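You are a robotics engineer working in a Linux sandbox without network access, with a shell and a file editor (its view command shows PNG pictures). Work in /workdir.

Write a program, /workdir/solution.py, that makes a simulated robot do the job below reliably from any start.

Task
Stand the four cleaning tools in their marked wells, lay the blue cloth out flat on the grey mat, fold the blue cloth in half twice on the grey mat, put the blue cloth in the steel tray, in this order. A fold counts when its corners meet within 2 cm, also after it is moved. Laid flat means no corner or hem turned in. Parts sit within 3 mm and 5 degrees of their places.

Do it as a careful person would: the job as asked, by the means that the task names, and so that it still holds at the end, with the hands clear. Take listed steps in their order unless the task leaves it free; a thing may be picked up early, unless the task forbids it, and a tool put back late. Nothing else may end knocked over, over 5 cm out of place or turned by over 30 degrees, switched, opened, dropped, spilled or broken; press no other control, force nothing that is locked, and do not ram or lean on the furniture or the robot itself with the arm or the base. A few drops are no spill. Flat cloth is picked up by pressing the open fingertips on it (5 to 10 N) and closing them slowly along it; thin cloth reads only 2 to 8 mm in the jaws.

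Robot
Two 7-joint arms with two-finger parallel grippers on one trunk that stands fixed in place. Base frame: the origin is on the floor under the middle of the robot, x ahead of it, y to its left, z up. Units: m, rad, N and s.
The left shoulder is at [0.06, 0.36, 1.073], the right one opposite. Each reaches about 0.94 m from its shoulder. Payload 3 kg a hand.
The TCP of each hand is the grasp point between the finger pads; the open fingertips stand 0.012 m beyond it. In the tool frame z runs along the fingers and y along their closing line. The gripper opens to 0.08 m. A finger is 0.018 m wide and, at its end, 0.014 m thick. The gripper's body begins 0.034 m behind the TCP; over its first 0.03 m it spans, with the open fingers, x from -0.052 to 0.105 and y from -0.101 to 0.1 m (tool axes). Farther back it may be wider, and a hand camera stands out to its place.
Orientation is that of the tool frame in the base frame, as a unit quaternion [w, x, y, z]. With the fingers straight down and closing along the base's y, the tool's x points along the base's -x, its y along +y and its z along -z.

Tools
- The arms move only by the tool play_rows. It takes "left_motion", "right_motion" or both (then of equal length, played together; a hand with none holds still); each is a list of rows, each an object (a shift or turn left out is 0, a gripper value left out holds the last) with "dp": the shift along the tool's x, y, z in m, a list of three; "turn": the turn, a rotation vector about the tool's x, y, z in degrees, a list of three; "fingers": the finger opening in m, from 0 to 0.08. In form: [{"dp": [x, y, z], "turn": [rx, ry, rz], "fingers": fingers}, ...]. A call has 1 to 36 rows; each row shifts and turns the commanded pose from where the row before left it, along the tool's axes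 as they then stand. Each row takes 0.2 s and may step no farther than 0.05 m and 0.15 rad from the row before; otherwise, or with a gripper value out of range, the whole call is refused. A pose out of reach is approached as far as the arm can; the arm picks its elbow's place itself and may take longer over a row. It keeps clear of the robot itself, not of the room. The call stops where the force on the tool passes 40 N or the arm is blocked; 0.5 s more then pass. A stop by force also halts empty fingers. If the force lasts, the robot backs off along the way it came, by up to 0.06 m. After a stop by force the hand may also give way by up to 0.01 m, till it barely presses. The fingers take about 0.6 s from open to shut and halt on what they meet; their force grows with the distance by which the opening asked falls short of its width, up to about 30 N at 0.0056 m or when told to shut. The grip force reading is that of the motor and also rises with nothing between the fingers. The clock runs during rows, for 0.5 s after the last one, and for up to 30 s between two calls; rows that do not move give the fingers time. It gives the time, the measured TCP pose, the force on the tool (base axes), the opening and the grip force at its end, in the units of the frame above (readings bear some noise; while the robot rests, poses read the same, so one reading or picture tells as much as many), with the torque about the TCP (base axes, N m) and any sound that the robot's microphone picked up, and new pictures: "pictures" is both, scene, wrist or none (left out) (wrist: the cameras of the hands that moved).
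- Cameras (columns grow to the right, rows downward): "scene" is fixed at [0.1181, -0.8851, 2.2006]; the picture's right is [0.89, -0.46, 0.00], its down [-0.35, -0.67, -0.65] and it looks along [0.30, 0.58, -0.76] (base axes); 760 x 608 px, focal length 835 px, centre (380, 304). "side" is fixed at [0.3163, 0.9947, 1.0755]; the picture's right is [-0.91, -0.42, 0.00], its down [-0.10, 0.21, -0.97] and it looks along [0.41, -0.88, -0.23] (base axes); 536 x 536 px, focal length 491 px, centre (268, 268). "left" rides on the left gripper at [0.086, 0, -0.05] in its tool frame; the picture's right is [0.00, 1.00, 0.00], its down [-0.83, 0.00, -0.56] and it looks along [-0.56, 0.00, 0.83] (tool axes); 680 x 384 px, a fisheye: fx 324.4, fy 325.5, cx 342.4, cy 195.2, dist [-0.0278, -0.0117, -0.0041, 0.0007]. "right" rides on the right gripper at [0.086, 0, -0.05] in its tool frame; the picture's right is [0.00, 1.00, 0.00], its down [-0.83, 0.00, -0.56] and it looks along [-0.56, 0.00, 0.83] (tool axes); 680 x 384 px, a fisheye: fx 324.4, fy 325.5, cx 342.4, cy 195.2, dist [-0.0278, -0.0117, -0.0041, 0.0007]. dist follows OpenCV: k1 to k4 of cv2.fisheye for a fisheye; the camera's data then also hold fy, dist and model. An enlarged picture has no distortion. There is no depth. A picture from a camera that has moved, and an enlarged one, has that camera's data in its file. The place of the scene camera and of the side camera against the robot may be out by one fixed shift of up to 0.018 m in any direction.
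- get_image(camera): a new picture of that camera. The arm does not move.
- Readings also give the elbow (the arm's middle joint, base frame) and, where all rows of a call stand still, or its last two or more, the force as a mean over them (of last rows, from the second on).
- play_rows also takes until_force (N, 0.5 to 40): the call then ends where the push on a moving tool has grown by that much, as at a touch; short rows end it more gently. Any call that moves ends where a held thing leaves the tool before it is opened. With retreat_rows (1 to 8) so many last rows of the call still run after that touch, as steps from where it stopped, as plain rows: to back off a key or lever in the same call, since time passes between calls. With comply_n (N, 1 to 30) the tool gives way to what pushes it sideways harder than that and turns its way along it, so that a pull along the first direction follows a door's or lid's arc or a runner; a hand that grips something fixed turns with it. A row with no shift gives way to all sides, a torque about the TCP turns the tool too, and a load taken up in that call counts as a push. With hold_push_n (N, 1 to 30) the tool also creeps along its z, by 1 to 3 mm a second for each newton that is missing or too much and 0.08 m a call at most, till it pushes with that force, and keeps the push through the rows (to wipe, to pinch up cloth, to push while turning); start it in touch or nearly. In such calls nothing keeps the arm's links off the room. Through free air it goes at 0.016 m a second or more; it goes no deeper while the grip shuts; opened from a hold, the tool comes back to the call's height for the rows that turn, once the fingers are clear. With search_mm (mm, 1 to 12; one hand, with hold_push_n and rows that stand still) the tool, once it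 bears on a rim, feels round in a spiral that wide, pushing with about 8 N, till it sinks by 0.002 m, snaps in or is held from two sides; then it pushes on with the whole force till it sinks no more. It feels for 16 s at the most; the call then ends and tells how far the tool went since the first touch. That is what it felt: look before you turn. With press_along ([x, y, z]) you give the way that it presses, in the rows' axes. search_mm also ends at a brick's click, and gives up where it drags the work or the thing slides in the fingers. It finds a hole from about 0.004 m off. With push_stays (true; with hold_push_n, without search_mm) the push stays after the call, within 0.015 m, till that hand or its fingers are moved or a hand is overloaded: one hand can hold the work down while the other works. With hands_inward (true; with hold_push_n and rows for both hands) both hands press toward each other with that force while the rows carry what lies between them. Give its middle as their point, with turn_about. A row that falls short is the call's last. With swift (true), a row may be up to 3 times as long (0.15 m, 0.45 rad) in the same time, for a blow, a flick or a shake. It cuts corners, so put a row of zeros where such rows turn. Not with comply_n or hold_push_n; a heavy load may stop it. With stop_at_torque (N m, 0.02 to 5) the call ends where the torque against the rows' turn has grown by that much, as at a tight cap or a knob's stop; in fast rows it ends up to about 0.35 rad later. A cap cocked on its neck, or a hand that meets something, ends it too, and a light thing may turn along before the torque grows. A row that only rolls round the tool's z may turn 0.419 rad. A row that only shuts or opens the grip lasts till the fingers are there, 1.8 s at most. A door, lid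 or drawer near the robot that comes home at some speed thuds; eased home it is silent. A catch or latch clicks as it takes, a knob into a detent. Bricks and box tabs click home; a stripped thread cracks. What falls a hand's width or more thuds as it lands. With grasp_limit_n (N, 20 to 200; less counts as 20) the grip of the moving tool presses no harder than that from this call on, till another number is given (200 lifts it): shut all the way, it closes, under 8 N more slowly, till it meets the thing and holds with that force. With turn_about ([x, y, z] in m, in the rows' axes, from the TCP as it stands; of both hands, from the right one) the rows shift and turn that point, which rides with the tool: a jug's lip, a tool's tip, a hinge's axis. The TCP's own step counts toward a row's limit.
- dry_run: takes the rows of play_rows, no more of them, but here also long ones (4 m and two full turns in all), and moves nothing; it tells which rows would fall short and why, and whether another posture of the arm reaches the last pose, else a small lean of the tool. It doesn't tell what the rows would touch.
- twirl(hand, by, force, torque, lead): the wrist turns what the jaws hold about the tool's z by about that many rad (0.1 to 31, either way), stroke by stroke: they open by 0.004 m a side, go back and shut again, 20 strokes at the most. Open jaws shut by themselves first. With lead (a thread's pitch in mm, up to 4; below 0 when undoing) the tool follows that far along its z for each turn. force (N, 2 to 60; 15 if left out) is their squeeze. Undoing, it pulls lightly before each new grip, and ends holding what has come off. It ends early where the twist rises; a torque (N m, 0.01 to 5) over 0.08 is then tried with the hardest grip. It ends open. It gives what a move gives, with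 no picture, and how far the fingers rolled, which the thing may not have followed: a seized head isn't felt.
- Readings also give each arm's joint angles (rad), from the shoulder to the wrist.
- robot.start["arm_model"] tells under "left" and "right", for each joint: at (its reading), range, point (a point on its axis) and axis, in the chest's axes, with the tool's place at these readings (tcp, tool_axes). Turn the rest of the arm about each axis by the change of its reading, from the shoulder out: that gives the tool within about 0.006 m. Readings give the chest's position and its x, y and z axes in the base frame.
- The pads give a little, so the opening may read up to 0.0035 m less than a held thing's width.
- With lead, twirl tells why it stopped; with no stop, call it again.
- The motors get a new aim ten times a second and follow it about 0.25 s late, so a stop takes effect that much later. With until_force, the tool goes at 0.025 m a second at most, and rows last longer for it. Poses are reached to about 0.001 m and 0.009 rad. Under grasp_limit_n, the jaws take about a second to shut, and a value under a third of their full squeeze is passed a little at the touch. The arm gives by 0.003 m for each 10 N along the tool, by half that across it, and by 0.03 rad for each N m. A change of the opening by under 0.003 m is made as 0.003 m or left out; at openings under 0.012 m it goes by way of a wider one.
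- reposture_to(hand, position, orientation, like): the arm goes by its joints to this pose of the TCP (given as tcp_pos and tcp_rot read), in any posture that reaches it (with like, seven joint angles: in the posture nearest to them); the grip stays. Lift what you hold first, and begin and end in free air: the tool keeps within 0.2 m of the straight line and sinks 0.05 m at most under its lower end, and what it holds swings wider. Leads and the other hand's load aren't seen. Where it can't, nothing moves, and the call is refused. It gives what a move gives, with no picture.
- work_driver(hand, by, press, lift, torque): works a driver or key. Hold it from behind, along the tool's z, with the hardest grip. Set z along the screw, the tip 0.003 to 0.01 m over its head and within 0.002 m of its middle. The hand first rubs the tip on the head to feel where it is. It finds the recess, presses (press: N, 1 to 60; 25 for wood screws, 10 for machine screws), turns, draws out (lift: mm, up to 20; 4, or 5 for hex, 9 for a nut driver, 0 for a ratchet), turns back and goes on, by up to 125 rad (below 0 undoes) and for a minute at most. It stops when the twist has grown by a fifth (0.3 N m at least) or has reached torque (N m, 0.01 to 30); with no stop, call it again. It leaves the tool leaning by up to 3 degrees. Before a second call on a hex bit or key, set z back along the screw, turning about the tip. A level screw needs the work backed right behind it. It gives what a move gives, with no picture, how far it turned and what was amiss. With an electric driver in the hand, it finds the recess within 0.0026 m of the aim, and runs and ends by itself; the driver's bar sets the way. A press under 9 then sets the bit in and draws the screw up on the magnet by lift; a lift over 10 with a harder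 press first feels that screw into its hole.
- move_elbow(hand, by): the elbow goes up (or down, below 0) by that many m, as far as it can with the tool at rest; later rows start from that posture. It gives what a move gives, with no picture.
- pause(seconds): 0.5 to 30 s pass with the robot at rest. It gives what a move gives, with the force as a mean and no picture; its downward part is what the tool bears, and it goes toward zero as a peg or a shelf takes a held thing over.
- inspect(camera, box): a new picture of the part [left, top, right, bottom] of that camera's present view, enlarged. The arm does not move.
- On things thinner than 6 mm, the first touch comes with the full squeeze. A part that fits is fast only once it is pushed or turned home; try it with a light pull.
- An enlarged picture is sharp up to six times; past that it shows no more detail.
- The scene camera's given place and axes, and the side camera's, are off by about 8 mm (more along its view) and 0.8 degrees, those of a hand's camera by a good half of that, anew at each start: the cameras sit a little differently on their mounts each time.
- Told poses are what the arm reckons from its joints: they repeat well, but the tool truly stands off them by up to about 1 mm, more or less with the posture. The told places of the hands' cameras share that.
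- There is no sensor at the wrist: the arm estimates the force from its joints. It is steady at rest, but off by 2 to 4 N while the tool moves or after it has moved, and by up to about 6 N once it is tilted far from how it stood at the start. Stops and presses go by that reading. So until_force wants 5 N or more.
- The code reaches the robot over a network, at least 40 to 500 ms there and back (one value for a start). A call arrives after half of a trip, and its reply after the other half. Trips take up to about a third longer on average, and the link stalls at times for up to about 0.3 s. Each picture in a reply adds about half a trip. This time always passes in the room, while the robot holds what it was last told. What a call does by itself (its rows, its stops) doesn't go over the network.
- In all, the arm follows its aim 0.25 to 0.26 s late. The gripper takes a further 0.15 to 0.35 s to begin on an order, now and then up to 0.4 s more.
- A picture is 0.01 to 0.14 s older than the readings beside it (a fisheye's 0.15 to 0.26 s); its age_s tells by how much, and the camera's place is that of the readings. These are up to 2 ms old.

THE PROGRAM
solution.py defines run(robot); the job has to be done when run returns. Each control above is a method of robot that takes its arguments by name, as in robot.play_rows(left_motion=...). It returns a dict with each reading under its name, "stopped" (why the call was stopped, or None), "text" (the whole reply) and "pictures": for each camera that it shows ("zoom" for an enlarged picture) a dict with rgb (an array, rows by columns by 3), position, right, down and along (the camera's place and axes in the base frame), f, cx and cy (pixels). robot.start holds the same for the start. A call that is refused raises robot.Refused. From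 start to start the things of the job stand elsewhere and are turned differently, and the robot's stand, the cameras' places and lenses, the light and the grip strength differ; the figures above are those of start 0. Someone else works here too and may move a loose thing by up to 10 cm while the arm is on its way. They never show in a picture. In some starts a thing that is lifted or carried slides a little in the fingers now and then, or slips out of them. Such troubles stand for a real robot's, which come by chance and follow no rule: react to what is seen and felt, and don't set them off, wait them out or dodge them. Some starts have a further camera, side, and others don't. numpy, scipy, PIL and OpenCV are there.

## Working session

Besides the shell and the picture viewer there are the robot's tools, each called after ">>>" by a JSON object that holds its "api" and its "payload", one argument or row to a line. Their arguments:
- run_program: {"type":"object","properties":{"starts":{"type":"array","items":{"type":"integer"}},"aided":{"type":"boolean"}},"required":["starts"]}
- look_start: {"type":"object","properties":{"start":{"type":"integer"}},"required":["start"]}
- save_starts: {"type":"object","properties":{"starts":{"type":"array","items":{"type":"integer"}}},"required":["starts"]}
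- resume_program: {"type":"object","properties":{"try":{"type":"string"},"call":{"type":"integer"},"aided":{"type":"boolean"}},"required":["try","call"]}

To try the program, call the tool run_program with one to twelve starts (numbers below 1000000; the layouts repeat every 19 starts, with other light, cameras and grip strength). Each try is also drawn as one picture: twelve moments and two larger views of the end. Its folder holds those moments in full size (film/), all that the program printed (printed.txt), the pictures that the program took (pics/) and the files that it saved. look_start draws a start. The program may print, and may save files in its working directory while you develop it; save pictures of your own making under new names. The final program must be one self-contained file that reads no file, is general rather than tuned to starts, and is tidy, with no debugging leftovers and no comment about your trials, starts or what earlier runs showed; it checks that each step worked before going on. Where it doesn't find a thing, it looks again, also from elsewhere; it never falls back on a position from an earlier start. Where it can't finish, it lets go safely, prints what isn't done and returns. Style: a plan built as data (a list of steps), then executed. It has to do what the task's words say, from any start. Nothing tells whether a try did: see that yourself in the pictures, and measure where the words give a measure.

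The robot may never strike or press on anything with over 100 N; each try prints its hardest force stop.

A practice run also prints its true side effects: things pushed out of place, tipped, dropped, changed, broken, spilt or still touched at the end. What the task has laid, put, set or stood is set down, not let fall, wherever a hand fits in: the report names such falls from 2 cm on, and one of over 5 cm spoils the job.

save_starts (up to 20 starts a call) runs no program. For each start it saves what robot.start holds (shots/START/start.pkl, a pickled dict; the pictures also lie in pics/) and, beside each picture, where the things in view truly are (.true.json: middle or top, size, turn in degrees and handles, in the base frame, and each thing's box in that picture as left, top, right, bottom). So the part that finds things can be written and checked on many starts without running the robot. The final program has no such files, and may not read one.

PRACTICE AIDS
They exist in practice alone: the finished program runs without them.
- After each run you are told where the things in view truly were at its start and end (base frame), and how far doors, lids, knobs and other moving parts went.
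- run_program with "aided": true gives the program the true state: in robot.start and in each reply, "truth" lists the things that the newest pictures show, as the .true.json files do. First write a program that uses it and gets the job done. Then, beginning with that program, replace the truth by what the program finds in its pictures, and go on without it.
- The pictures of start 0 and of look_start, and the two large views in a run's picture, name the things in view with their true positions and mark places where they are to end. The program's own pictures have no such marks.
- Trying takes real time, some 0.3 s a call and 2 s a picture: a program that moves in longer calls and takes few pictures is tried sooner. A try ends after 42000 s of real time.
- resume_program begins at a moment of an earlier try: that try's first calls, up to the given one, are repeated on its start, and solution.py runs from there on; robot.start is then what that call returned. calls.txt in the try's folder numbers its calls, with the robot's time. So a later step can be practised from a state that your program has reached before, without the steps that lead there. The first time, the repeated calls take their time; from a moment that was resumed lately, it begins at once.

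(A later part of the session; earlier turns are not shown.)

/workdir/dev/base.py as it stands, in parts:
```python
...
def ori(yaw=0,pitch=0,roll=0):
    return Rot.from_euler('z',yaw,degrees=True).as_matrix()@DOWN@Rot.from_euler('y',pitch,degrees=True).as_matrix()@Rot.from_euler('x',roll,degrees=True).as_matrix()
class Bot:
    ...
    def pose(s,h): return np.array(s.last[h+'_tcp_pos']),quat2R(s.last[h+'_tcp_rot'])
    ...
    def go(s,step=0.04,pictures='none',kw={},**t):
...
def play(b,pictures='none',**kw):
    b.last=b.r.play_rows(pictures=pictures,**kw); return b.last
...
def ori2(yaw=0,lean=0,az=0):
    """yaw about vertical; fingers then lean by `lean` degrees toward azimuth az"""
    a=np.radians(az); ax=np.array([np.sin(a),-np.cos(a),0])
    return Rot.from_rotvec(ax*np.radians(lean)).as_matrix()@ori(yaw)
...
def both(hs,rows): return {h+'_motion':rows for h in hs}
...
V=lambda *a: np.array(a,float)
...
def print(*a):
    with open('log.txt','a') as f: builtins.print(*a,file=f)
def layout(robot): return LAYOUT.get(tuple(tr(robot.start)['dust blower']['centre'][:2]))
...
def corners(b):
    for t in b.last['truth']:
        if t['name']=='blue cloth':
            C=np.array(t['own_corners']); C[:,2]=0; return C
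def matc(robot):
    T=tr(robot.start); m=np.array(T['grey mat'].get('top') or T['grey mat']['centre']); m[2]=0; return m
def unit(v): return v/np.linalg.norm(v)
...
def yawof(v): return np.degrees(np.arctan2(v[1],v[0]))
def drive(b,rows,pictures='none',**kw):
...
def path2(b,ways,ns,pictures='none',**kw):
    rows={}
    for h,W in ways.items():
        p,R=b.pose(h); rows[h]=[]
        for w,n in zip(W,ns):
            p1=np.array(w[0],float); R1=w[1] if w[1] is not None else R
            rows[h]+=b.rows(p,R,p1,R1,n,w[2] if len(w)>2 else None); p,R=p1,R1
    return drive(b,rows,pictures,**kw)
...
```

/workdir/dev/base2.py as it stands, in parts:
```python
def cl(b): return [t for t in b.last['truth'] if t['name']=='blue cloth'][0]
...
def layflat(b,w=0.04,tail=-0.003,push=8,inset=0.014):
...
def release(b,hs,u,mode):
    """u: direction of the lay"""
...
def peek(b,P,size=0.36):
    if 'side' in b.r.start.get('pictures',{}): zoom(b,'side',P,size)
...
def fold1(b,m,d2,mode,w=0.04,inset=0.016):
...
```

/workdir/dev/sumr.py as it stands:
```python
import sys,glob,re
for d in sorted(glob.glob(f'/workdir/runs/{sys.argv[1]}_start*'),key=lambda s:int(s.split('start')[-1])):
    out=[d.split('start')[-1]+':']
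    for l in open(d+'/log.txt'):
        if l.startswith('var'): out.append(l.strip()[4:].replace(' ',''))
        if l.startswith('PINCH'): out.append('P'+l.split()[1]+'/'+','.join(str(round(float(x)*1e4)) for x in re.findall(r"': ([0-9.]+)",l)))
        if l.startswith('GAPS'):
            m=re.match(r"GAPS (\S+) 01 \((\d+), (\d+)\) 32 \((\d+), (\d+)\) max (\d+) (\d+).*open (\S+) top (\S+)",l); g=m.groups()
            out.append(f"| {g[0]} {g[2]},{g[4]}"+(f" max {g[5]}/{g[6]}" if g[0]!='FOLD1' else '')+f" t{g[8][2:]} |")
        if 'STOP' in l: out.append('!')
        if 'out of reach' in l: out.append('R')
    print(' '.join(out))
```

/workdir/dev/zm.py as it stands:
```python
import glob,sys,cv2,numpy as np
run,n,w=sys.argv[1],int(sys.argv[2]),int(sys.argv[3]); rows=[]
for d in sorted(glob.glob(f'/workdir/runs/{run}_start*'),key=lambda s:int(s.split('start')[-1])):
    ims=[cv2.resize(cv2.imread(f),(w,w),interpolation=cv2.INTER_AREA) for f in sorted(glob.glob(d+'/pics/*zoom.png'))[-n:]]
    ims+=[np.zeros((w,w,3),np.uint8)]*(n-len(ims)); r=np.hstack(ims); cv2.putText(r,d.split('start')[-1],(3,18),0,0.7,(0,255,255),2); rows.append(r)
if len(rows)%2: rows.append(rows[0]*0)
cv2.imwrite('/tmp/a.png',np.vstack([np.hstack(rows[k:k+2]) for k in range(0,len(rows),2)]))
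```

View /tmp/a.png

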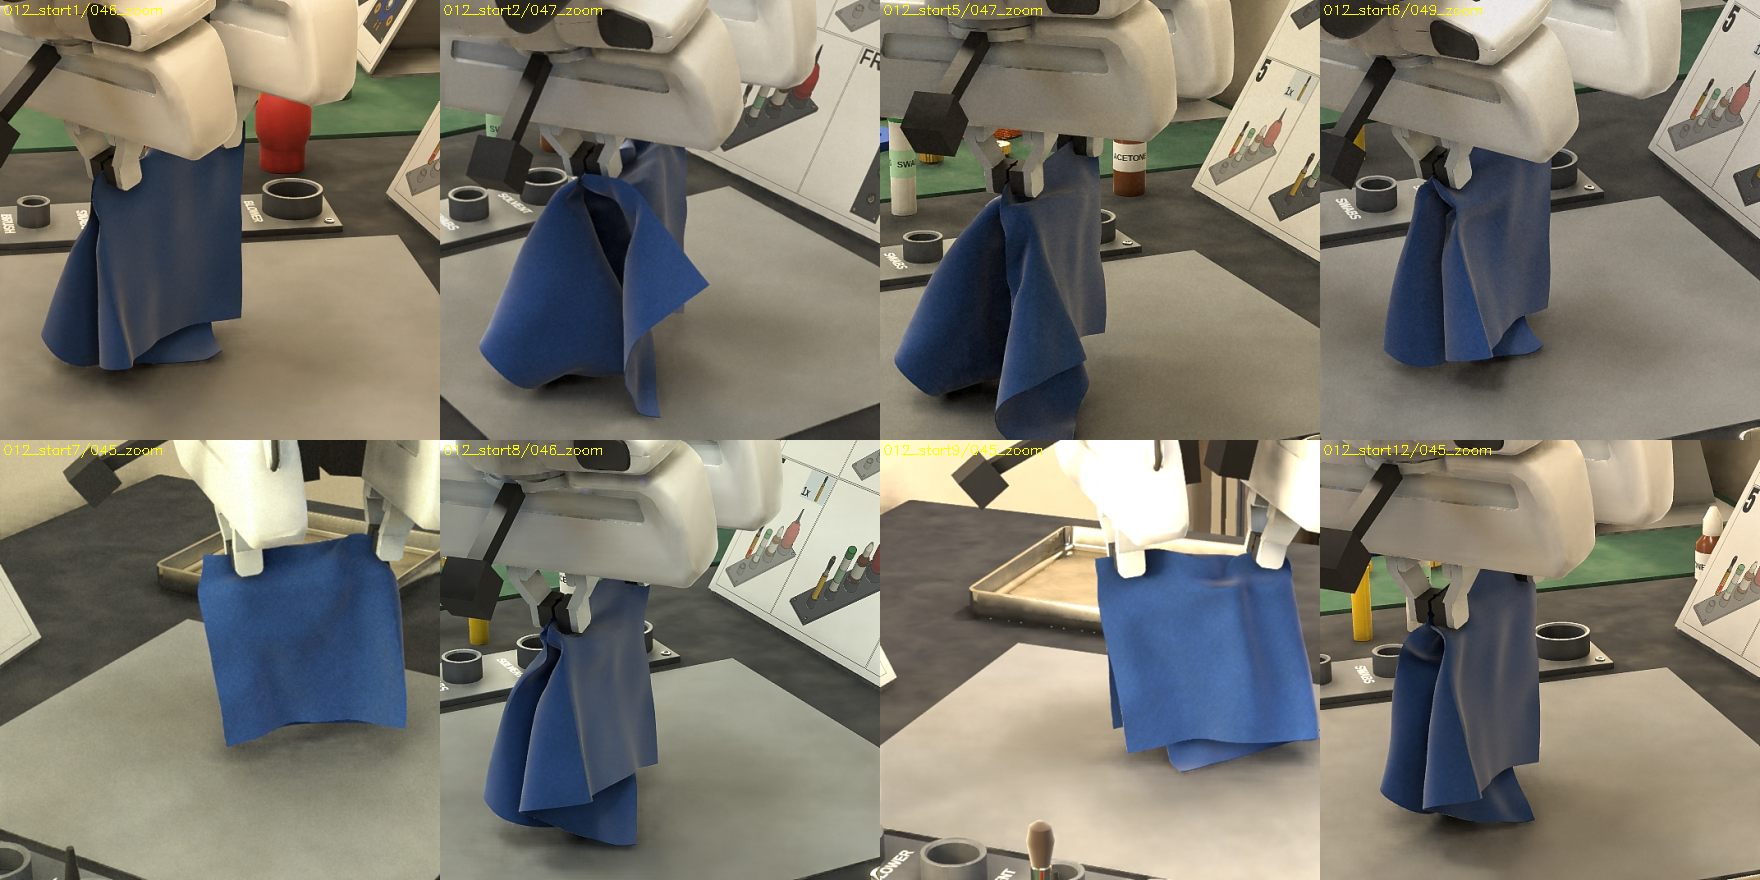

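View /tmp/b.png

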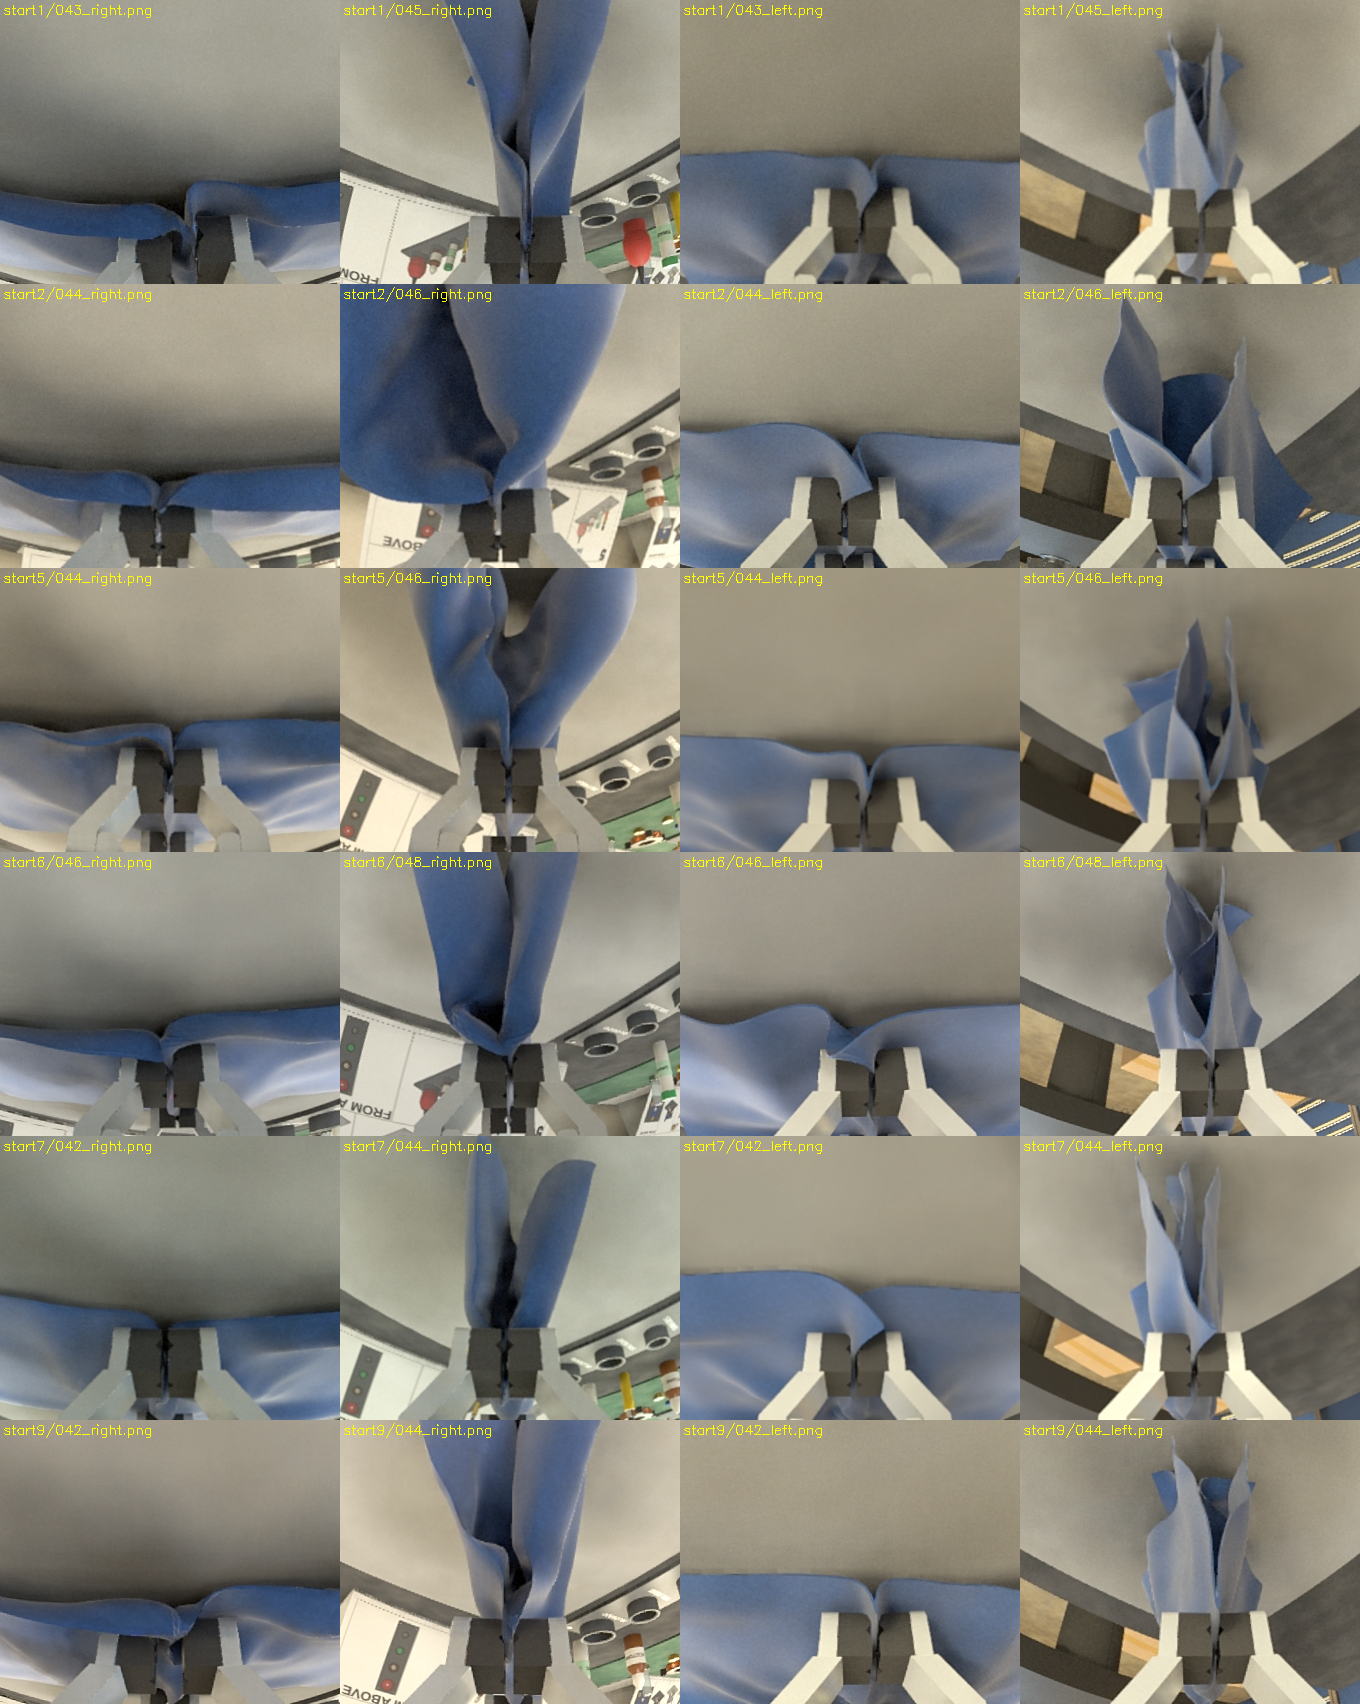

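```bash
cd /workdir; cat >> dev/base2.py <<'EOF'
def C3(b): return np.array(cl(b)['own_corners'])
def mm(v): return np.round(np.asarray(v)*1000).astype(int).tolist()
def scoop(b,S,w,tail,shift,push,pics='wrist'):
    """S: {hand:(edge point, inward n, R)}"""
    hs=list(S); G={h:S[h][0]+(tail+w/2)*S[h][1] for h in hs}
    b.go(**{h:(G[h]+0.785*Z,S[h][2],w) for h in hs})
    b.go(**{h:(G[h]+0.758*Z,S[h][2],w) for h in hs},step=0.01)
    for k in range(4):
        play(b,**both(hs,[{}]*4),hold_push_n=push)
        if min(b.last[h+'_force'][2] for h in hs)>push-2: break
    rows={}
    for h in hs:
        rows[h]=[]; f0=w
        for i,f in enumerate(list(np.arange(w-0.004,0.004,-0.004))+[0,0,0,0]):
            d=(f0-f)*shift*S[h][1]+0.00002*(-1)**i*S[h][1]; f0=f
            rows[h].append({'fingers':float(f),'dp':(S[h][2].T@d).tolist()})
    return drive(b,rows,pics,hold_push_n=push)
EOF
cat dev/base.py dev/base2.py > solution.py; cat >> solution.py <<'EOF'
def run(robot):
    b=Bot(robot); L=layout(robot); m=matc(robot)
    # scoop: inset,w,tail,shift,push,roll
    var={0:((.016,.04,-.005,.5,8,0),(.04,.04,-.005,.5,8,2.5),(.04,16)),
         1:((.016,.04,-.005,0,8,0),(.04,.04,-.005,0,8,2.5),(.04,25)),
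         2:((.016,.03,-.005,.5,8,2.5),(.04,.03,-.005,.5,8,0),(.04,4)),
         3:((.016,.04,-.005,.5,8,2.5),(.04,.04,-.005,.5,8,0),(.06,8)),
         5:((.016,.04,-.005,0,16,0),(.04,.04,-.005,.5,16,0),(.06,16)),
         6:((.016,.05,-.005,.5,8,2),(.04,.05,-.005,.5,8,0),(.05,25)),
         7:((.04,.04,-.005,.5,8,2.5),(.016,.04,-.005,.5,8,0),(.04,25)),
         8:((.04,.03,-.005,.5,8,2.5),(.016,.03,-.005,.5,8,0),(.04,16)),
         9:((.04,.04,-.005,.5,5,4),(.016,.04,-.005,.5,5,4),(.05,4)),
         10:((.04,.05,-.005,0,8,0),(.016,.05,-.005,0,8,2),(.075,8)),
         13:((.04,.04,-.005,.5,16,2.5),(.016,.04,-.005,.5,16,2.5),(.05,16)),
         16:((.03,.026,-.004,.5,8,3),(.03,.034,-.004,.5,8,3),(.034,20))}[L]; print('var',var)
    if not layflat(b): return
    if not fold1(b,m,30,'pivot'): return
    h='left'
    b.go(right=(V(m[0]-0.15,m[1]-0.5,0.95),ori(90)),left=(m+0.9*Z+0.05*Y-0.05*X,ori(-60)))
    C=corners(b); A=(C[0]+C[1])/2; B=(C[2]+C[3])/2; v=unit(B-A); u=np.array([v[1],-v[0],0]); d2=yawof(u)
    for (ins,w,tail,shift,push,roll),ij,n in zip(var[:2],([0,1],[3,2]),(v,-v)):
        C=C3(b); P=C[ij][np.argmin(C[ij]@n)]*V(1,1,0)-ins*u
        R=ori2(d2-180,roll,yawof(n))
        b.go(left=(P+0.84*Z,R,w))
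        scoop(b,{h:(P,n,R)},w,tail,shift,push); o=b.last[h+'_opening']; C1=C3(b); p=b.pose(h)[0]
        path2(b,{h:[(p+0.03*Z+0.02*n,None),(p+0.06*Z+0.045*n,None)]},[2,2],'wrist'); C2=C3(b); q=b.pose(h)[0]; peek(b,q-0.02*Z,0.2)
        print('SCOOP',(ins,w,tail,shift,push,roll),'o',o,b.last[h+'_opening'],'moved(bot,top)',mm((C1-C)[ij]@n),'z lifted',mm(C2[ij,2]-q[2]),'gap',mm(np.linalg.norm(C2[ij[0]]-C2[ij[1]])),end='') if 0 else None
        s=f"SCOOP {(ins,w,tail,shift,push,roll)} o {o} {b.last[h+'_opening']} moved {mm((C1-C)[ij]@n)} zrel {mm(C2[ij,2]-q[2])} gap {mm(np.linalg.norm(C2[ij[0]]-C2[ij[1]]))}"
        path2(b,{h:[(p+0.025*Z+0.015*n,None),(p+0.003*Z-0.004*n,None)]},[2,3])
        release(b,[h],-n,'free'); C2=C3(b)
        print(s,'after',mm((C2-C)[ij]@n),'z',mm(C2[ij,2]-0.743))
    w,push=var[2]; C=C3(b); M=(C.mean(0))*V(1,1,0)-0.018*u; R=ori(d2-180)
    b.go(left=(M+0.84*Z,R,w))
    scoop(b,{h:(M,v,R)},w,-w/2,0,push); C1=C3(b); o=b.last[h+'_opening']; F=b.last[h+'_force'][2]
    path2(b,{h:[(M+0.79*Z,None),(M+0.9*Z,None)]},[2,4],'wrist'); peek(b,M+0.82*Z,0.3)
    print('CENTRE',var[2],'F',F,'o',o,'moved bot',mm((C1-C)[[0,3]]@v),'top',mm((C1-C)[[1,2]]@v),'z bot',mm(C3(b)[[0,3],2]-0.743),'top',mm(C3(b)[[1,2],2]-0.743))
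EOF
```

```text
(no output)
```

>>> {"api": "run_program", "payload": {
  "starts": [0,1,2,3,5,6,7,8,9,10,13,16],
  "aided": true
}}

```text
start 0: the program ran to its end; ended at 128 s after 54 calls; force stops 0; side effects: ck cloth is still touched; picture: runs/013_start0/film.png
truly, at the start (base frame, m): dust blower middle [0.562, 0.526, 0.797], turned 94.0 degrees; dropper bottle middle [0.863, 0.533, 0.785], turned 16.0 degrees; swab tube middle [0.635, 0.5, 0.789], turned -106.0 degrees; lens brush middle [0.76, 0.489, 0.791], turned -67.0 degrees; blue cloth middle [0.635, -0.203, 0.746], its own corners [[0.568, -0.313, 0.741], [0.723, -0.351, 0.741], [0.626, -0.121, 0.749], [0.561, -0.05, 0.741]], 51% lying open; grey mat top [0.718, 0.165, 0.742], turned -90.0 degrees; steel tray top [0.863, -0.16, 0.744], turned -90.0 degrees
truly, at the end (base frame, m): dust blower middle [0.562, 0.526, 0.797], turned 94.0 degrees; dropper bottle middle [0.863, 0.533, 0.785], turned 16.0 degrees; swab tube middle [0.635, 0.5, 0.789], turned -106.0 degrees; lens brush middle [0.76, 0.489, 0.791], turned -67.0 degrees; blue cloth middle [0.699, 0.169, 0.809], its own corners [[0.775, 0.182, 0.757], [0.776, 0.165, 0.78], [0.782, 0.211, 0.789], [0.775, 0.194, 0.76]], 19% lying open; grey mat top [0.718, 0.165, 0.742], turned -90.0 degrees; steel tray top [0.863, -0.16, 0.744], turned -90.0 degrees; leaflet middle [1.055, 0.297, 0.873], turned -89.0 degrees; steel tray middle [0.863, -0.16, 0.752], turned -90.0 degrees

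start 1: the program ran to its end; ended at 119 s after 55 calls; force stops 0; side effects: ck cloth is still touched; picture: runs/013_start1/film.png
truly, at the start (base frame, m): dust blower middle [0.792, 0.562, 0.797], turned 124.0 degrees; dropper bottle middle [0.695, 0.59, 0.785], turned -121.0 degrees; swab tube middle [0.73, 0.542, 0.789], turned -91.0 degrees; lens brush middle [0.694, 0.522, 0.791], turned -84.0 degrees; blue cloth middle [0.565, -0.153, 0.746], its own corners [[0.492, -0.26, 0.741], [0.644, -0.306, 0.741], [0.561, -0.072, 0.749], [0.501, 0.004, 0.741]], 51% lying open; grey mat top [0.668, 0.215, 0.742], turned -90.0 degrees; steel tray top [0.813, -0.11, 0.744], turned -90.0 degrees; steel tray middle [0.813, -0.11, 0.752], turned -90.0 degrees
truly, at the end (base frame, m): dust blower middle [0.792, 0.562, 0.797], turned 124.0 degrees; dropper bottle middle [0.695, 0.59, 0.785], turned -121.0 degrees; swab tube middle [0.73, 0.542, 0.789], turned -91.0 degrees; lens brush middle [0.694, 0.522, 0.791], turned -84.0 degrees; blue cloth middle [0.647, 0.211, 0.78], its own corners [[0.76, 0.117, 0.748], [0.688, 0.242, 0.755], [0.69, 0.246, 0.751], [0.626, 0.347, 0.749]], 33% lying open; grey mat top [0.668, 0.215, 0.742], turned -90.0 degrees; steel tray top [0.813, -0.11, 0.744], turned -90.0 degrees; leaflet middle [0.982, 0.278, 0.873], turned -82.0 degrees; steel tray middle [0.813, -0.11, 0.752], turned -90.0 degrees

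start 2: the program ran to its end; ended at 136 s after 57 calls; force stops 0; side effects: ck cloth is still touched; picture: runs/013_start2/film.png
truly, at the start (base frame, m): dust blower middle [0.591, 0.404, 0.797], turned 59.0 degrees; dropper bottle middle [0.826, 0.402, 0.785], turned -64.0 degrees; swab tube middle [0.75, 0.365, 0.789], turned -91.0 degrees; lens brush middle [0.688, 0.413, 0.791], turned -91.0 degrees; blue cloth middle [0.591, -0.299, 0.746], its own corners [[0.503, -0.394, 0.741], [0.647, -0.462, 0.741], [0.598, -0.218, 0.75], [0.55, -0.134, 0.741]], 50% lying open; grey mat top [0.718, 0.065, 0.742], turned -90.0 degrees; steel tray top [0.863, -0.26, 0.744], turned -90.0 degrees
truly, at the end (base frame, m): dust blower middle [0.591, 0.404, 0.797], turned 59.0 degrees; dropper bottle middle [0.826, 0.402, 0.785], turned -64.0 degrees; swab tube middle [0.75, 0.365, 0.789], turned -91.0 degrees; lens brush middle [0.688, 0.413, 0.791], turned -91.0 degrees; blue cloth middle [0.693, 0.061, 0.789], its own corners [[0.798, -0.036, 0.748], [0.738, 0.077, 0.761], [0.733, 0.079, 0.758], [0.668, 0.193, 0.756]], 30% lying open; grey mat top [0.718, 0.065, 0.742], turned -90.0 degrees; steel tray top [0.863, -0.26, 0.744], turned -90.0 degrees; leaflet middle [1.011, 0.232, 0.873], turned -88.0 degrees; steel tray middle [0.863, -0.26, 0.752], turned -90.0 degrees

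start 3: the program ran to its end; ended at 122 s after 54 calls; force stops 0; side effects: ck cloth is still touched; picture: runs/013_start3/film.png
truly, at the start (base frame, m): dust blower middle [0.575, 0.518, 0.797], turned 129.0 degrees; dropper bottle middle [0.842, 0.517, 0.785], turned 152.0 degrees; swab tube middle [0.763, 0.512, 0.789], turned -84.0 degrees; lens brush middle [0.635, 0.493, 0.791], turned -96.0 degrees; blue cloth middle [0.601, -0.191, 0.746], its own corners [[0.514, -0.286, 0.741], [0.659, -0.353, 0.741], [0.609, -0.109, 0.749], [0.559, -0.026, 0.741]], 51% lying open; grey mat top [0.718, 0.165, 0.742], turned -90.0 degrees; steel tray top [0.863, -0.16, 0.744], turned -90.0 degrees; steel tray middle [0.863, -0.16, 0.752], turned -90.0 degrees
truly, at the end (base frame, m): dust blower middle [0.575, 0.518, 0.797], turned 129.0 degrees; dropper bottle middle [0.842, 0.517, 0.785], turned 152.0 degrees; swab tube middle [0.763, 0.512, 0.789], turned -84.0 degrees; lens brush middle [0.635, 0.493, 0.791], turned -96.0 degrees; blue cloth middle [0.707, 0.173, 0.818], its own corners [[0.779, 0.14, 0.772], [0.775, 0.147, 0.778], [0.777, 0.198, 0.789], [0.774, 0.163, 0.766]], 12% lying open; grey mat top [0.718, 0.165, 0.742], turned -90.0 degrees; steel tray top [0.863, -0.16, 0.744], turned -90.0 degrees; leaflet middle [1.028, 0.242, 0.873], turned -82.0 degrees; steel tray middle [0.863, -0.16, 0.752], turned -90.0 degrees

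start 5: the program ran to its end; ended at 121 s after 54 calls; force stops 0; side effects: ck cloth is still touched; picture: runs/013_start5/film.png
truly, at the start (base frame, m): dust blower middle [0.397, 0.436, 0.797], turned -87.0 degrees; dropper bottle middle [0.774, 0.473, 0.785], turned 68.0 degrees; swab tube middle [0.562, 0.49, 0.789], turned -58.0 degrees; lens brush middle [0.464, 0.42, 0.791], turned -97.0 degrees; blue cloth middle [0.434, -0.216, 0.746], its own corners [[0.363, -0.328, 0.741], [0.521, -0.365, 0.741], [0.426, -0.135, 0.749], [0.362, -0.062, 0.741]], 51% lying open; grey mat top [0.568, 0.115, 0.742], turned -90.0 degrees; steel tray top [0.713, -0.21, 0.744], turned -90.0 degrees; steel tray middle [0.713, -0.21, 0.752], turned -90.0 degrees
truly, at the end (base frame, m): dust blower middle [0.397, 0.436, 0.797], turned -87.0 degrees; dropper bottle middle [0.774, 0.473, 0.785], turned 68.0 degrees; swab tube middle [0.562, 0.49, 0.789], turned -58.0 degrees; lens brush middle [0.464, 0.42, 0.791], turned -97.0 degrees; blue cloth middle [0.56, 0.098, 0.815], its own corners [[0.644, 0.119, 0.77], [0.619, 0.108, 0.787], [0.64, 0.111, 0.785], [0.629, 0.117, 0.764]], 17% lying open; grey mat top [0.568, 0.115, 0.742], turned -90.0 degrees; steel tray top [0.713, -0.21, 0.744], turned -90.0 degrees; leaflet middle [0.918, 0.24, 0.873], turned -92.0 degrees; steel tray middle [0.713, -0.21, 0.752], turned -90.0 degrees

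start 6: the program ran to its end; ended at 144 s after 60 calls; force stops 0; side effects: ck cloth is still touched; picture: runs/013_start6/film.png
truly, at the start (base frame, m): dust blower middle [0.578, 0.46, 0.797], turned 70.0 degrees; dropper bottle middle [0.649, 0.495, 0.785], turned -121.0 degrees; swab tube middle [0.854, 0.47, 0.789], turned -86.0 degrees; lens brush middle [0.752, 0.453, 0.791], turned -117.0 degrees; blue cloth middle [0.628, -0.226, 0.746], its own corners [[0.56, -0.337, 0.741], [0.715, -0.374, 0.741], [0.619, -0.145, 0.749], [0.555, -0.073, 0.741]], 52% lying open; grey mat top [0.768, 0.115, 0.742], turned -90.0 degrees; steel tray top [0.913, -0.21, 0.744], turned -90.0 degrees; steel tray middle [0.913, -0.21, 0.752], turned -90.0 degrees
truly, at the end (base frame, m): dust blower middle [0.578, 0.46, 0.797], turned 70.0 degrees; dropper bottle middle [0.649, 0.495, 0.785], turned -121.0 degrees; swab tube middle [0.854, 0.47, 0.789], turned -86.0 degrees; lens brush middle [0.752, 0.453, 0.791], turned -117.0 degrees; blue cloth middle [0.738, 0.116, 0.807], its own corners [[0.807, 0.135, 0.753], [0.812, 0.127, 0.758], [0.801, 0.16, 0.761], [0.788, 0.132, 0.752]], 13% lying open; grey mat top [0.768, 0.115, 0.742], turned -90.0 degrees; steel tray top [0.913, -0.21, 0.744], turned -90.0 degrees; leaflet middle [1.075, 0.167, 0.873], turned -90.0 degrees; steel tray middle [0.913, -0.21, 0.752], turned -90.0 degrees

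start 7: the program ran to its end; ended at 127 s after 54 calls; force stops 0; side effects: ck cloth is still touched; picture: runs/013_start7/film.png
truly, at the start (base frame, m): dust blower middle [0.524, 0.376, 0.797], turned -86.0 degrees; dropper bottle middle [0.614, 0.437, 0.785], turned 36.0 degrees; swab tube middle [0.744, 0.397, 0.789], turned -72.0 degrees; lens brush middle [0.681, 0.405, 0.791], turned -58.0 degrees; blue cloth middle [0.537, -0.288, 0.746], its own corners [[0.483, -0.405, 0.741], [0.641, -0.425, 0.741], [0.52, -0.208, 0.749], [0.447, -0.144, 0.741]], 51% lying open; grey mat top [0.618, 0.065, 0.742], turned -90.0 degrees; steel tray top [0.763, -0.26, 0.744], turned -90.0 degrees; steel tray middle [0.763, -0.26, 0.752], turned -90.0 degrees
truly, at the end (base frame, m): dust blower middle [0.524, 0.376, 0.797], turned -86.0 degrees; dropper bottle middle [0.614, 0.437, 0.785], turned 36.0 degrees; swab tube middle [0.744, 0.397, 0.789], turned -72.0 degrees; lens brush middle [0.681, 0.405, 0.791], turned -58.0 degrees; blue cloth middle [0.591, 0.066, 0.782], its own corners [[0.692, -0.002, 0.743], [0.643, 0.084, 0.751], [0.633, 0.087, 0.751], [0.581, 0.193, 0.744]], 31% lying open; grey mat top [0.618, 0.065, 0.742], turned -90.0 degrees; steel tray top [0.763, -0.26, 0.744], turned -90.0 degrees; leaflet middle [0.941, 0.214, 0.873], turned -82.0 degrees; steel tray middle [0.763, -0.26, 0.752], turned -90.0 degrees

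start 8: the program ran to its end; ended at 126 s after 54 calls; force stops 0; side effects: ck cloth is still touched; picture: runs/013_start8/film.png
truly, at the start (base frame, m): dust blower middle [0.487, 0.431, 0.797], turned 128.0 degrees; dropper bottle middle [0.734, 0.407, 0.785], turned 43.0 degrees; swab tube middle [0.601, 0.435, 0.789], turned -103.0 degrees; lens brush middle [0.631, 0.381, 0.791], turned -92.0 degrees; blue cloth middle [0.497, -0.282, 0.746], its own corners [[0.449, -0.404, 0.741], [0.609, -0.413, 0.741], [0.475, -0.204, 0.749], [0.398, -0.144, 0.741]], 51% lying open; grey mat top [0.618, 0.065, 0.742], turned -90.0 degrees; steel tray top [0.763, -0.26, 0.744], turned -90.0 degrees; thumb nut middle [0.618, 0.598, 0.746], turned 90.0 degrees; steel tray middle [0.763, -0.26, 0.752], turned -90.0 degrees; thumb nut middle [0.688, 0.598, 0.746], turned 90.0 degrees; thumb nut middle [0.758, 0.598, 0.746], turned 90.0 degrees
truly, at the end (base frame, m): dust blower middle [0.487, 0.431, 0.797], turned 128.0 degrees; dropper bottle middle [0.734, 0.407, 0.785], turned 43.0 degrees; swab tube middle [0.601, 0.435, 0.789], turned -103.0 degrees; lens brush middle [0.631, 0.381, 0.791], turned -92.0 degrees; blue cloth middle [0.593, 0.046, 0.816], its own corners [[0.651, 0.085, 0.756], [0.64, 0.079, 0.756], [0.637, 0.105, 0.767], [0.634, 0.09, 0.772]], 13% lying open; grey mat top [0.618, 0.065, 0.742], turned -90.0 degrees; steel tray top [0.763, -0.26, 0.744], turned -90.0 degrees; leaflet middle [0.959, 0.195, 0.873], turned -91.0 degrees; steel tray middle [0.763, -0.26, 0.752], turned -90.0 degrees

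start 9: the program ran to its end; ended at 117 s after 54 calls; force stops 0; side effects: ck cloth is still touched; picture: runs/013_start9/film.png
truly, at the start (base frame, m): dust blower middle [0.561, 0.563, 0.797], turned -99.0 degrees; dropper bottle middle [0.784, 0.497, 0.785], turned -113.0 degrees; swab tube middle [0.84, 0.432, 0.789], turned -56.0 degrees; lens brush middle [0.601, 0.491, 0.791], turned -64.0 degrees; blue cloth middle [0.548, -0.184, 0.746], its own corners [[0.459, -0.277, 0.741], [0.601, -0.348, 0.741], [0.558, -0.103, 0.749], [0.511, -0.019, 0.741]], 51% lying open; grey mat top [0.668, 0.165, 0.742], turned -90.0 degrees; steel tray top [0.813, -0.16, 0.744], turned -90.0 degrees; steel tray middle [0.813, -0.16, 0.752], turned -90.0 degrees; thumb nut middle [0.668, 0.698, 0.746], turned 90.0 degrees
truly, at the end (base frame, m): dust blower middle [0.561, 0.563, 0.797], turned -99.0 degrees; dropper bottle middle [0.784, 0.497, 0.785], turned -113.0 degrees; swab tube middle [0.84, 0.432, 0.789], turned -56.0 degrees; lens brush middle [0.601, 0.491, 0.791], turned -64.0 degrees; blue cloth middle [0.646, 0.149, 0.83], its own corners [[0.703, 0.163, 0.774], [0.693, 0.16, 0.777], [0.678, 0.226, 0.78], [0.679, 0.21, 0.777]], 11% lying open; grey mat top [0.668, 0.165, 0.742], turned -90.0 degrees; steel tray top [0.813, -0.16, 0.744], turned -90.0 degrees; leaflet middle [1.007, 0.308, 0.873], turned -94.0 degrees; steel tray middle [0.813, -0.16, 0.752], turned -90.0 degrees

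start 10: the program ran to its end; ended at 128 s after 55 calls; force stops 0; side effects: ck cloth is still touched; picture: runs/013_start10/film.png
truly, at the start (base frame, m): dust blower middle [0.597, 0.4, 0.797], turned 75.0 degrees; dropper bottle middle [0.857, 0.387, 0.785], turned -101.0 degrees; swab tube middle [0.799, 0.416, 0.789], turned -81.0 degrees; lens brush middle [0.753, 0.367, 0.791], turned -70.0 degrees; blue cloth middle [0.597, -0.276, 0.746], its own corners [[0.547, -0.396, 0.741], [0.706, -0.41, 0.741], [0.577, -0.198, 0.75], [0.503, -0.135, 0.741]], 51% lying open; grey mat top [0.718, 0.065, 0.742], turned -90.0 degrees; steel tray top [0.863, -0.26, 0.744], turned -90.0 degrees; thumb nut middle [0.718, 0.598, 0.746], turned 90.0 degrees
truly, at the end (base frame, m): dust blower middle [0.597, 0.4, 0.797], turned 75.0 degrees; dropper bottle middle [0.857, 0.387, 0.785], turned -101.0 degrees; swab tube middle [0.799, 0.416, 0.789], turned -81.0 degrees; lens brush middle [0.753, 0.367, 0.791], turned -70.0 degrees; blue cloth middle [0.707, 0.071, 0.787], its own corners [[0.813, 0.006, 0.743], [0.758, 0.095, 0.761], [0.757, 0.105, 0.762], [0.694, 0.185, 0.754]], 29% lying open; grey mat top [0.718, 0.065, 0.742], turned -90.0 degrees; steel tray top [0.863, -0.26, 0.744], turned -90.0 degrees; leaflet middle [1.042, 0.178, 0.873], turned -85.0 degrees; steel tray middle [0.863, -0.26, 0.752], turned -90.0 degrees

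start 13: the program ran to its end; ended at 112 s after 57 calls; force stops 0; side effects: ck cloth is still touched; picture: runs/013_start13/film.png
truly, at the start (base frame, m): dust blower middle [0.578, 0.412, 0.797], turned -40.0 degrees; dropper bottle middle [0.818, 0.45, 0.785], turned 50.0 degrees; swab tube middle [0.785, 0.385, 0.789], turned -88.0 degrees; lens brush middle [0.65, 0.427, 0.791], turned -62.0 degrees; blue cloth middle [0.588, -0.295, 0.746], its own corners [[0.517, -0.403, 0.741], [0.67, -0.446, 0.741], [0.582, -0.214, 0.75], [0.522, -0.139, 0.741]], 52% lying open; grey mat top [0.718, 0.065, 0.742], turned -90.0 degrees; steel tray top [0.863, -0.26, 0.744], turned -90.0 degrees; steel tray middle [0.863, -0.26, 0.752], turned -90.0 degrees
truly, at the end (base frame, m): dust blower middle [0.578, 0.412, 0.797], turned -40.0 degrees; dropper bottle middle [0.818, 0.45, 0.785], turned 50.0 degrees; swab tube middle [0.785, 0.385, 0.789], turned -88.0 degrees; lens brush middle [0.65, 0.427, 0.791], turned -62.0 degrees; blue cloth middle [0.694, 0.071, 0.786], its own corners [[0.798, -0.02, 0.748], [0.727, 0.099, 0.771], [0.778, 0.118, 0.791], [0.693, 0.19, 0.752]], 32% lying open; grey mat top [0.718, 0.065, 0.742], turned -90.0 degrees; steel tray top [0.863, -0.26, 0.744], turned -90.0 degrees; leaflet middle [1.017, 0.213, 0.873], turned -91.0 degrees; steel tray middle [0.863, -0.26, 0.752], turned -90.0 degrees

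start 16: the program ran to its end; ended at 112 s after 55 calls; force stops 0; side effects: ck cloth is still touched; picture: runs/013_start16/film.png
truly, at the start (base frame, m): dust blower middle [0.798, 0.401, 0.797], turned -98.0 degrees; dropper bottle middle [0.575, 0.422, 0.785], turned -39.0 degrees; swab tube middle [0.715, 0.407, 0.789], turned -115.0 degrees; lens brush middle [0.655, 0.399, 0.791], turned -92.0 degrees; blue cloth middle [0.564, -0.316, 0.746], its own corners [[0.494, -0.427, 0.741], [0.649, -0.465, 0.741], [0.557, -0.234, 0.748], [0.493, -0.161, 0.741]], 51% lying open; grey mat top [0.668, 0.065, 0.742], turned -90.0 degrees; steel tray top [0.813, -0.26, 0.744], turned -90.0 degrees; steel tray middle [0.813, -0.26, 0.752], turned -90.0 degrees
truly, at the end (base frame, m): dust blower middle [0.798, 0.401, 0.797], turned -98.0 degrees; dropper bottle middle [0.575, 0.422, 0.785], turned -39.0 degrees; swab tube middle [0.715, 0.407, 0.789], turned -115.0 degrees; lens brush middle [0.655, 0.399, 0.791], turned -92.0 degrees; blue cloth middle [0.626, 0.07, 0.799], its own corners [[0.714, 0.0, 0.751], [0.657, 0.07, 0.743], [0.676, 0.114, 0.768], [0.561, 0.172, 0.75]], 21% lying open; grey mat top [0.668, 0.065, 0.742], turned -90.0 degrees; steel tray top [0.813, -0.26, 0.744], turned -90.0 degrees; steel tray middle [0.813, -0.26, 0.752], turned -90.0 degrees; leaflet middle [1.01, 0.239, 0.873], turned -92.0 degrees
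```

```bash
cd /workdir; python dev/sumr.py 013 | sed 's/((.*))//'; grep -h SCOOP runs/013_start?/log.txt runs/013_start??/log.txt | tr -d ','; grep -h CENTRE runs/013_start?/log.txt runs/013_start??/log.txt | tr -d ','; python dev/zm.py 013 3 280
```

```text
0:  P0/20,70 P0/20,70 | FOLD1 7,7 t758 |
1:  P0/85,28 P0/21,21 | FOLD1 4,6 t757 | !
2:  P0/75,21 P0/20,20 | FOLD1 4,14 t757 |
3:  P0/20,20 P0/20,20 | FOLD1 4,18 t761 |
5:  P0/73,20 P0/23,20 | FOLD1 2,6 t757 |
6:  P0/20,85 P0/20,17 | FOLD1 4,7 t758 |
7:  P0/21,96 P0/18,21 | FOLD1 5,12 t758 |
8:  P0/24,21 P0/21,21 | FOLD1 5,5 t757 |
9:  P0/21,21 P0/21,21 | FOLD1 5,15 t756 |
10:  P0/20,20 P0/20,20 | FOLD1 4,7 t757 |
13:  P0/20,38 P0/20,20 | FOLD1 5,7 t758 |
16:  P0/78,72 P0/19,47 | FOLD1 57,74 t764 | !
SCOOP (0.016 0.04 -0.005 0.5 8 0) o 0.002 0.002 moved [18 33] zrel [-61 -11] gap 87 after [-1 17] z [2 2]
SCOOP (0.04 0.04 -0.005 0.5 8 2.5) o 0.0051 0.0047 moved [26 24] zrel [-7 -3] gap 9 after [8 4] z [2 4]
SCOOP (0.016 0.04 -0.005 0 8 0) o 0.0023 0.0023 moved [-13 14] zrel [-62 -12] gap 88 after [-16 7] z [2 2]
SCOOP (0.04 0.04 -0.005 0 8 2.5) o 0.0041 0.0041 moved [4 5] zrel [-7 2] gap 11 after [-7 -9] z [3 6]
SCOOP (0.016 0.03 -0.005 0.5 8 2.5) o 0.0 0.0 moved [-1 -1] zrel [-66 -66] gap 4 after [1 0] z [3 3]
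SCOOP (0.04 0.03 -0.005 0.5 8 0) o 0.002 0.0019 moved [16 10] zrel [8 19] gap 13 after [9 5] z [12 15]
SCOOP (0.016 0.04 -0.005 0.5 8 2.5) o 0.0023 0.0023 moved [30 34] zrel [-5 -10] gap 5 after [14 8] z [7 0]
SCOOP (0.04 0.04 -0.005 0.5 8 0) o 0.004 0.0036 moved [15 17] zrel [-8 9] gap 23 after [6 6] z [1 0]
SCOOP (0.016 0.04 -0.005 0 16 0) o 0.0069 0.003 moved [1 11] zrel [-24 -6] gap 20 after [-26 3] z [0 1]
SCOOP (0.04 0.04 -0.005 0.5 16 0) o 0.0086 0.0036 moved [24 28] zrel [-7 3] gap 11 after [13 10] z [3 10]
SCOOP (0.016 0.05 -0.005 0.5 8 2) o 0.018 0.018 moved [0 0] zrel [-53 -52] gap 4 after [0 0] z [6 7]
SCOOP (0.04 0.05 -0.005 0.5 8 0) o 0.0221 0.0221 moved [0 0] zrel [-170 -169] gap 7 after [0 0] z [4 5]
SCOOP (0.04 0.04 -0.005 0.5 8 2.5) o 0.0033 0.003 moved [16 14] zrel [-20 -2] gap 25 after [34 9] z [0 4]
SCOOP (0.016 0.04 -0.005 0.5 8 0) o 0.0084 0.0033 moved [32 32] zrel [-14 3] gap 17 after [8 1] z [0 12]
SCOOP (0.04 0.03 -0.005 0.5 8 2.5) o 0.0018 0.0018 moved [8 6] zrel [-66 -16] gap 71 after [-3 -2] z [0 0]
SCOOP (0.016 0.03 -0.005 0.5 8 0) o 0.0042 0.0027 moved [25 24] zrel [-7 -1] gap 16 after [13 10] z [6 11]
SCOOP (0.04 0.04 -0.005 0.5 5 4) o 0.0021 0.0021 moved [22 18] zrel [-66 8] gap 96 after [8 2] z [3 9]
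SCOOP (0.016 0.04 -0.005 0.5 5 4) o 0.0018 0.0018 moved [36 33] zrel [-8 4] gap 18 after [23 17] z [5 8]
SCOOP (0.04 0.05 -0.005 0 8 0) o 0.0044 0.0024 moved [6 2] zrel [-12 -15] gap 19 after [-11 -13] z [0 0]
SCOOP (0.016 0.05 -0.005 0 8 2) o 0.0024 0.0024 moved [20 7] zrel [6 13] gap 34 after [-19 -17] z [10 12]
SCOOP (0.04 0.04 -0.005 0.5 16 2.5) o 0.0 0.0 moved [27 26] zrel [-59 -56] gap 9 after [15 27] z [4 6]
SCOOP (0.016 0.04 -0.005 0.5 16 2.5) o 0.0083 0.0081 moved [30 34] zrel [-6 -10] gap 5 after [23 23] z [8 8]
SCOOP (0.03 0.026 -0.004 0.5 8 3) o 0.0007 0.0 moved [1 17] zrel [-52 -59] gap 54 after [0 0] z [5 0]
SCOOP (0.03 0.034 -0.004 0.5 8 3) o 0.0031 0.0027 moved [31 -6] zrel [11 -68] gap 105 after [11 -6] z [21 0]
CENTRE (0.04 16) F 15.8 o 0.007 moved bot [14 -18] top [13 -21] z bot [14 17] top [37 46]
CENTRE (0.04 25) F 23.9 o 0.0021 moved bot [7 -10] top [5 -22] z bot [5 6] top [13 8]
CENTRE (0.04 4) F 4.6 o 0.0019 moved bot [2 -2] top [16 -12] z bot [5 13] top [18 15]
CENTRE (0.06 8) F 8.4 o 0.0083 moved bot [24 -23] top [23 -33] z bot [29 23] top [35 44]
CENTRE (0.06 16) F 16.3 o 0.0092 moved bot [25 -31] top [21 -34] z bot [28 21] top [44 42]
CENTRE (0.05 25) F 25.0 o 0.0082 moved bot [17 -25] top [18 -25] z bot [12 10] top [17 17]
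CENTRE (0.04 25) F 25.0 o 0.0036 moved bot [12 -14] top [17 -21] z bot [0 1] top [7 8]
CENTRE (0.04 16) F 16.2 o 0.003 moved bot [12 -21] top [15 -25] z bot [13 28] top [13 24]
CENTRE (0.05 4) F 3.7 o 0.0024 moved bot [22 -22] top [27 -33] z bot [31 33] top [34 36]
CENTRE (0.075 8) F 8.1 o 0.0072 moved bot [25 -24] top [40 -23] z bot [0 11] top [18 21]
CENTRE (0.05 16) F 16.2 o 0.0052 moved bot [19 -7] top [13 -10] z bot [5 9] top [28 47]
CENTRE (0.034 20) F 20.4 o 0.0051 moved bot [5 -6] top [12 -13] z bot [8 8] top [0 25]
```

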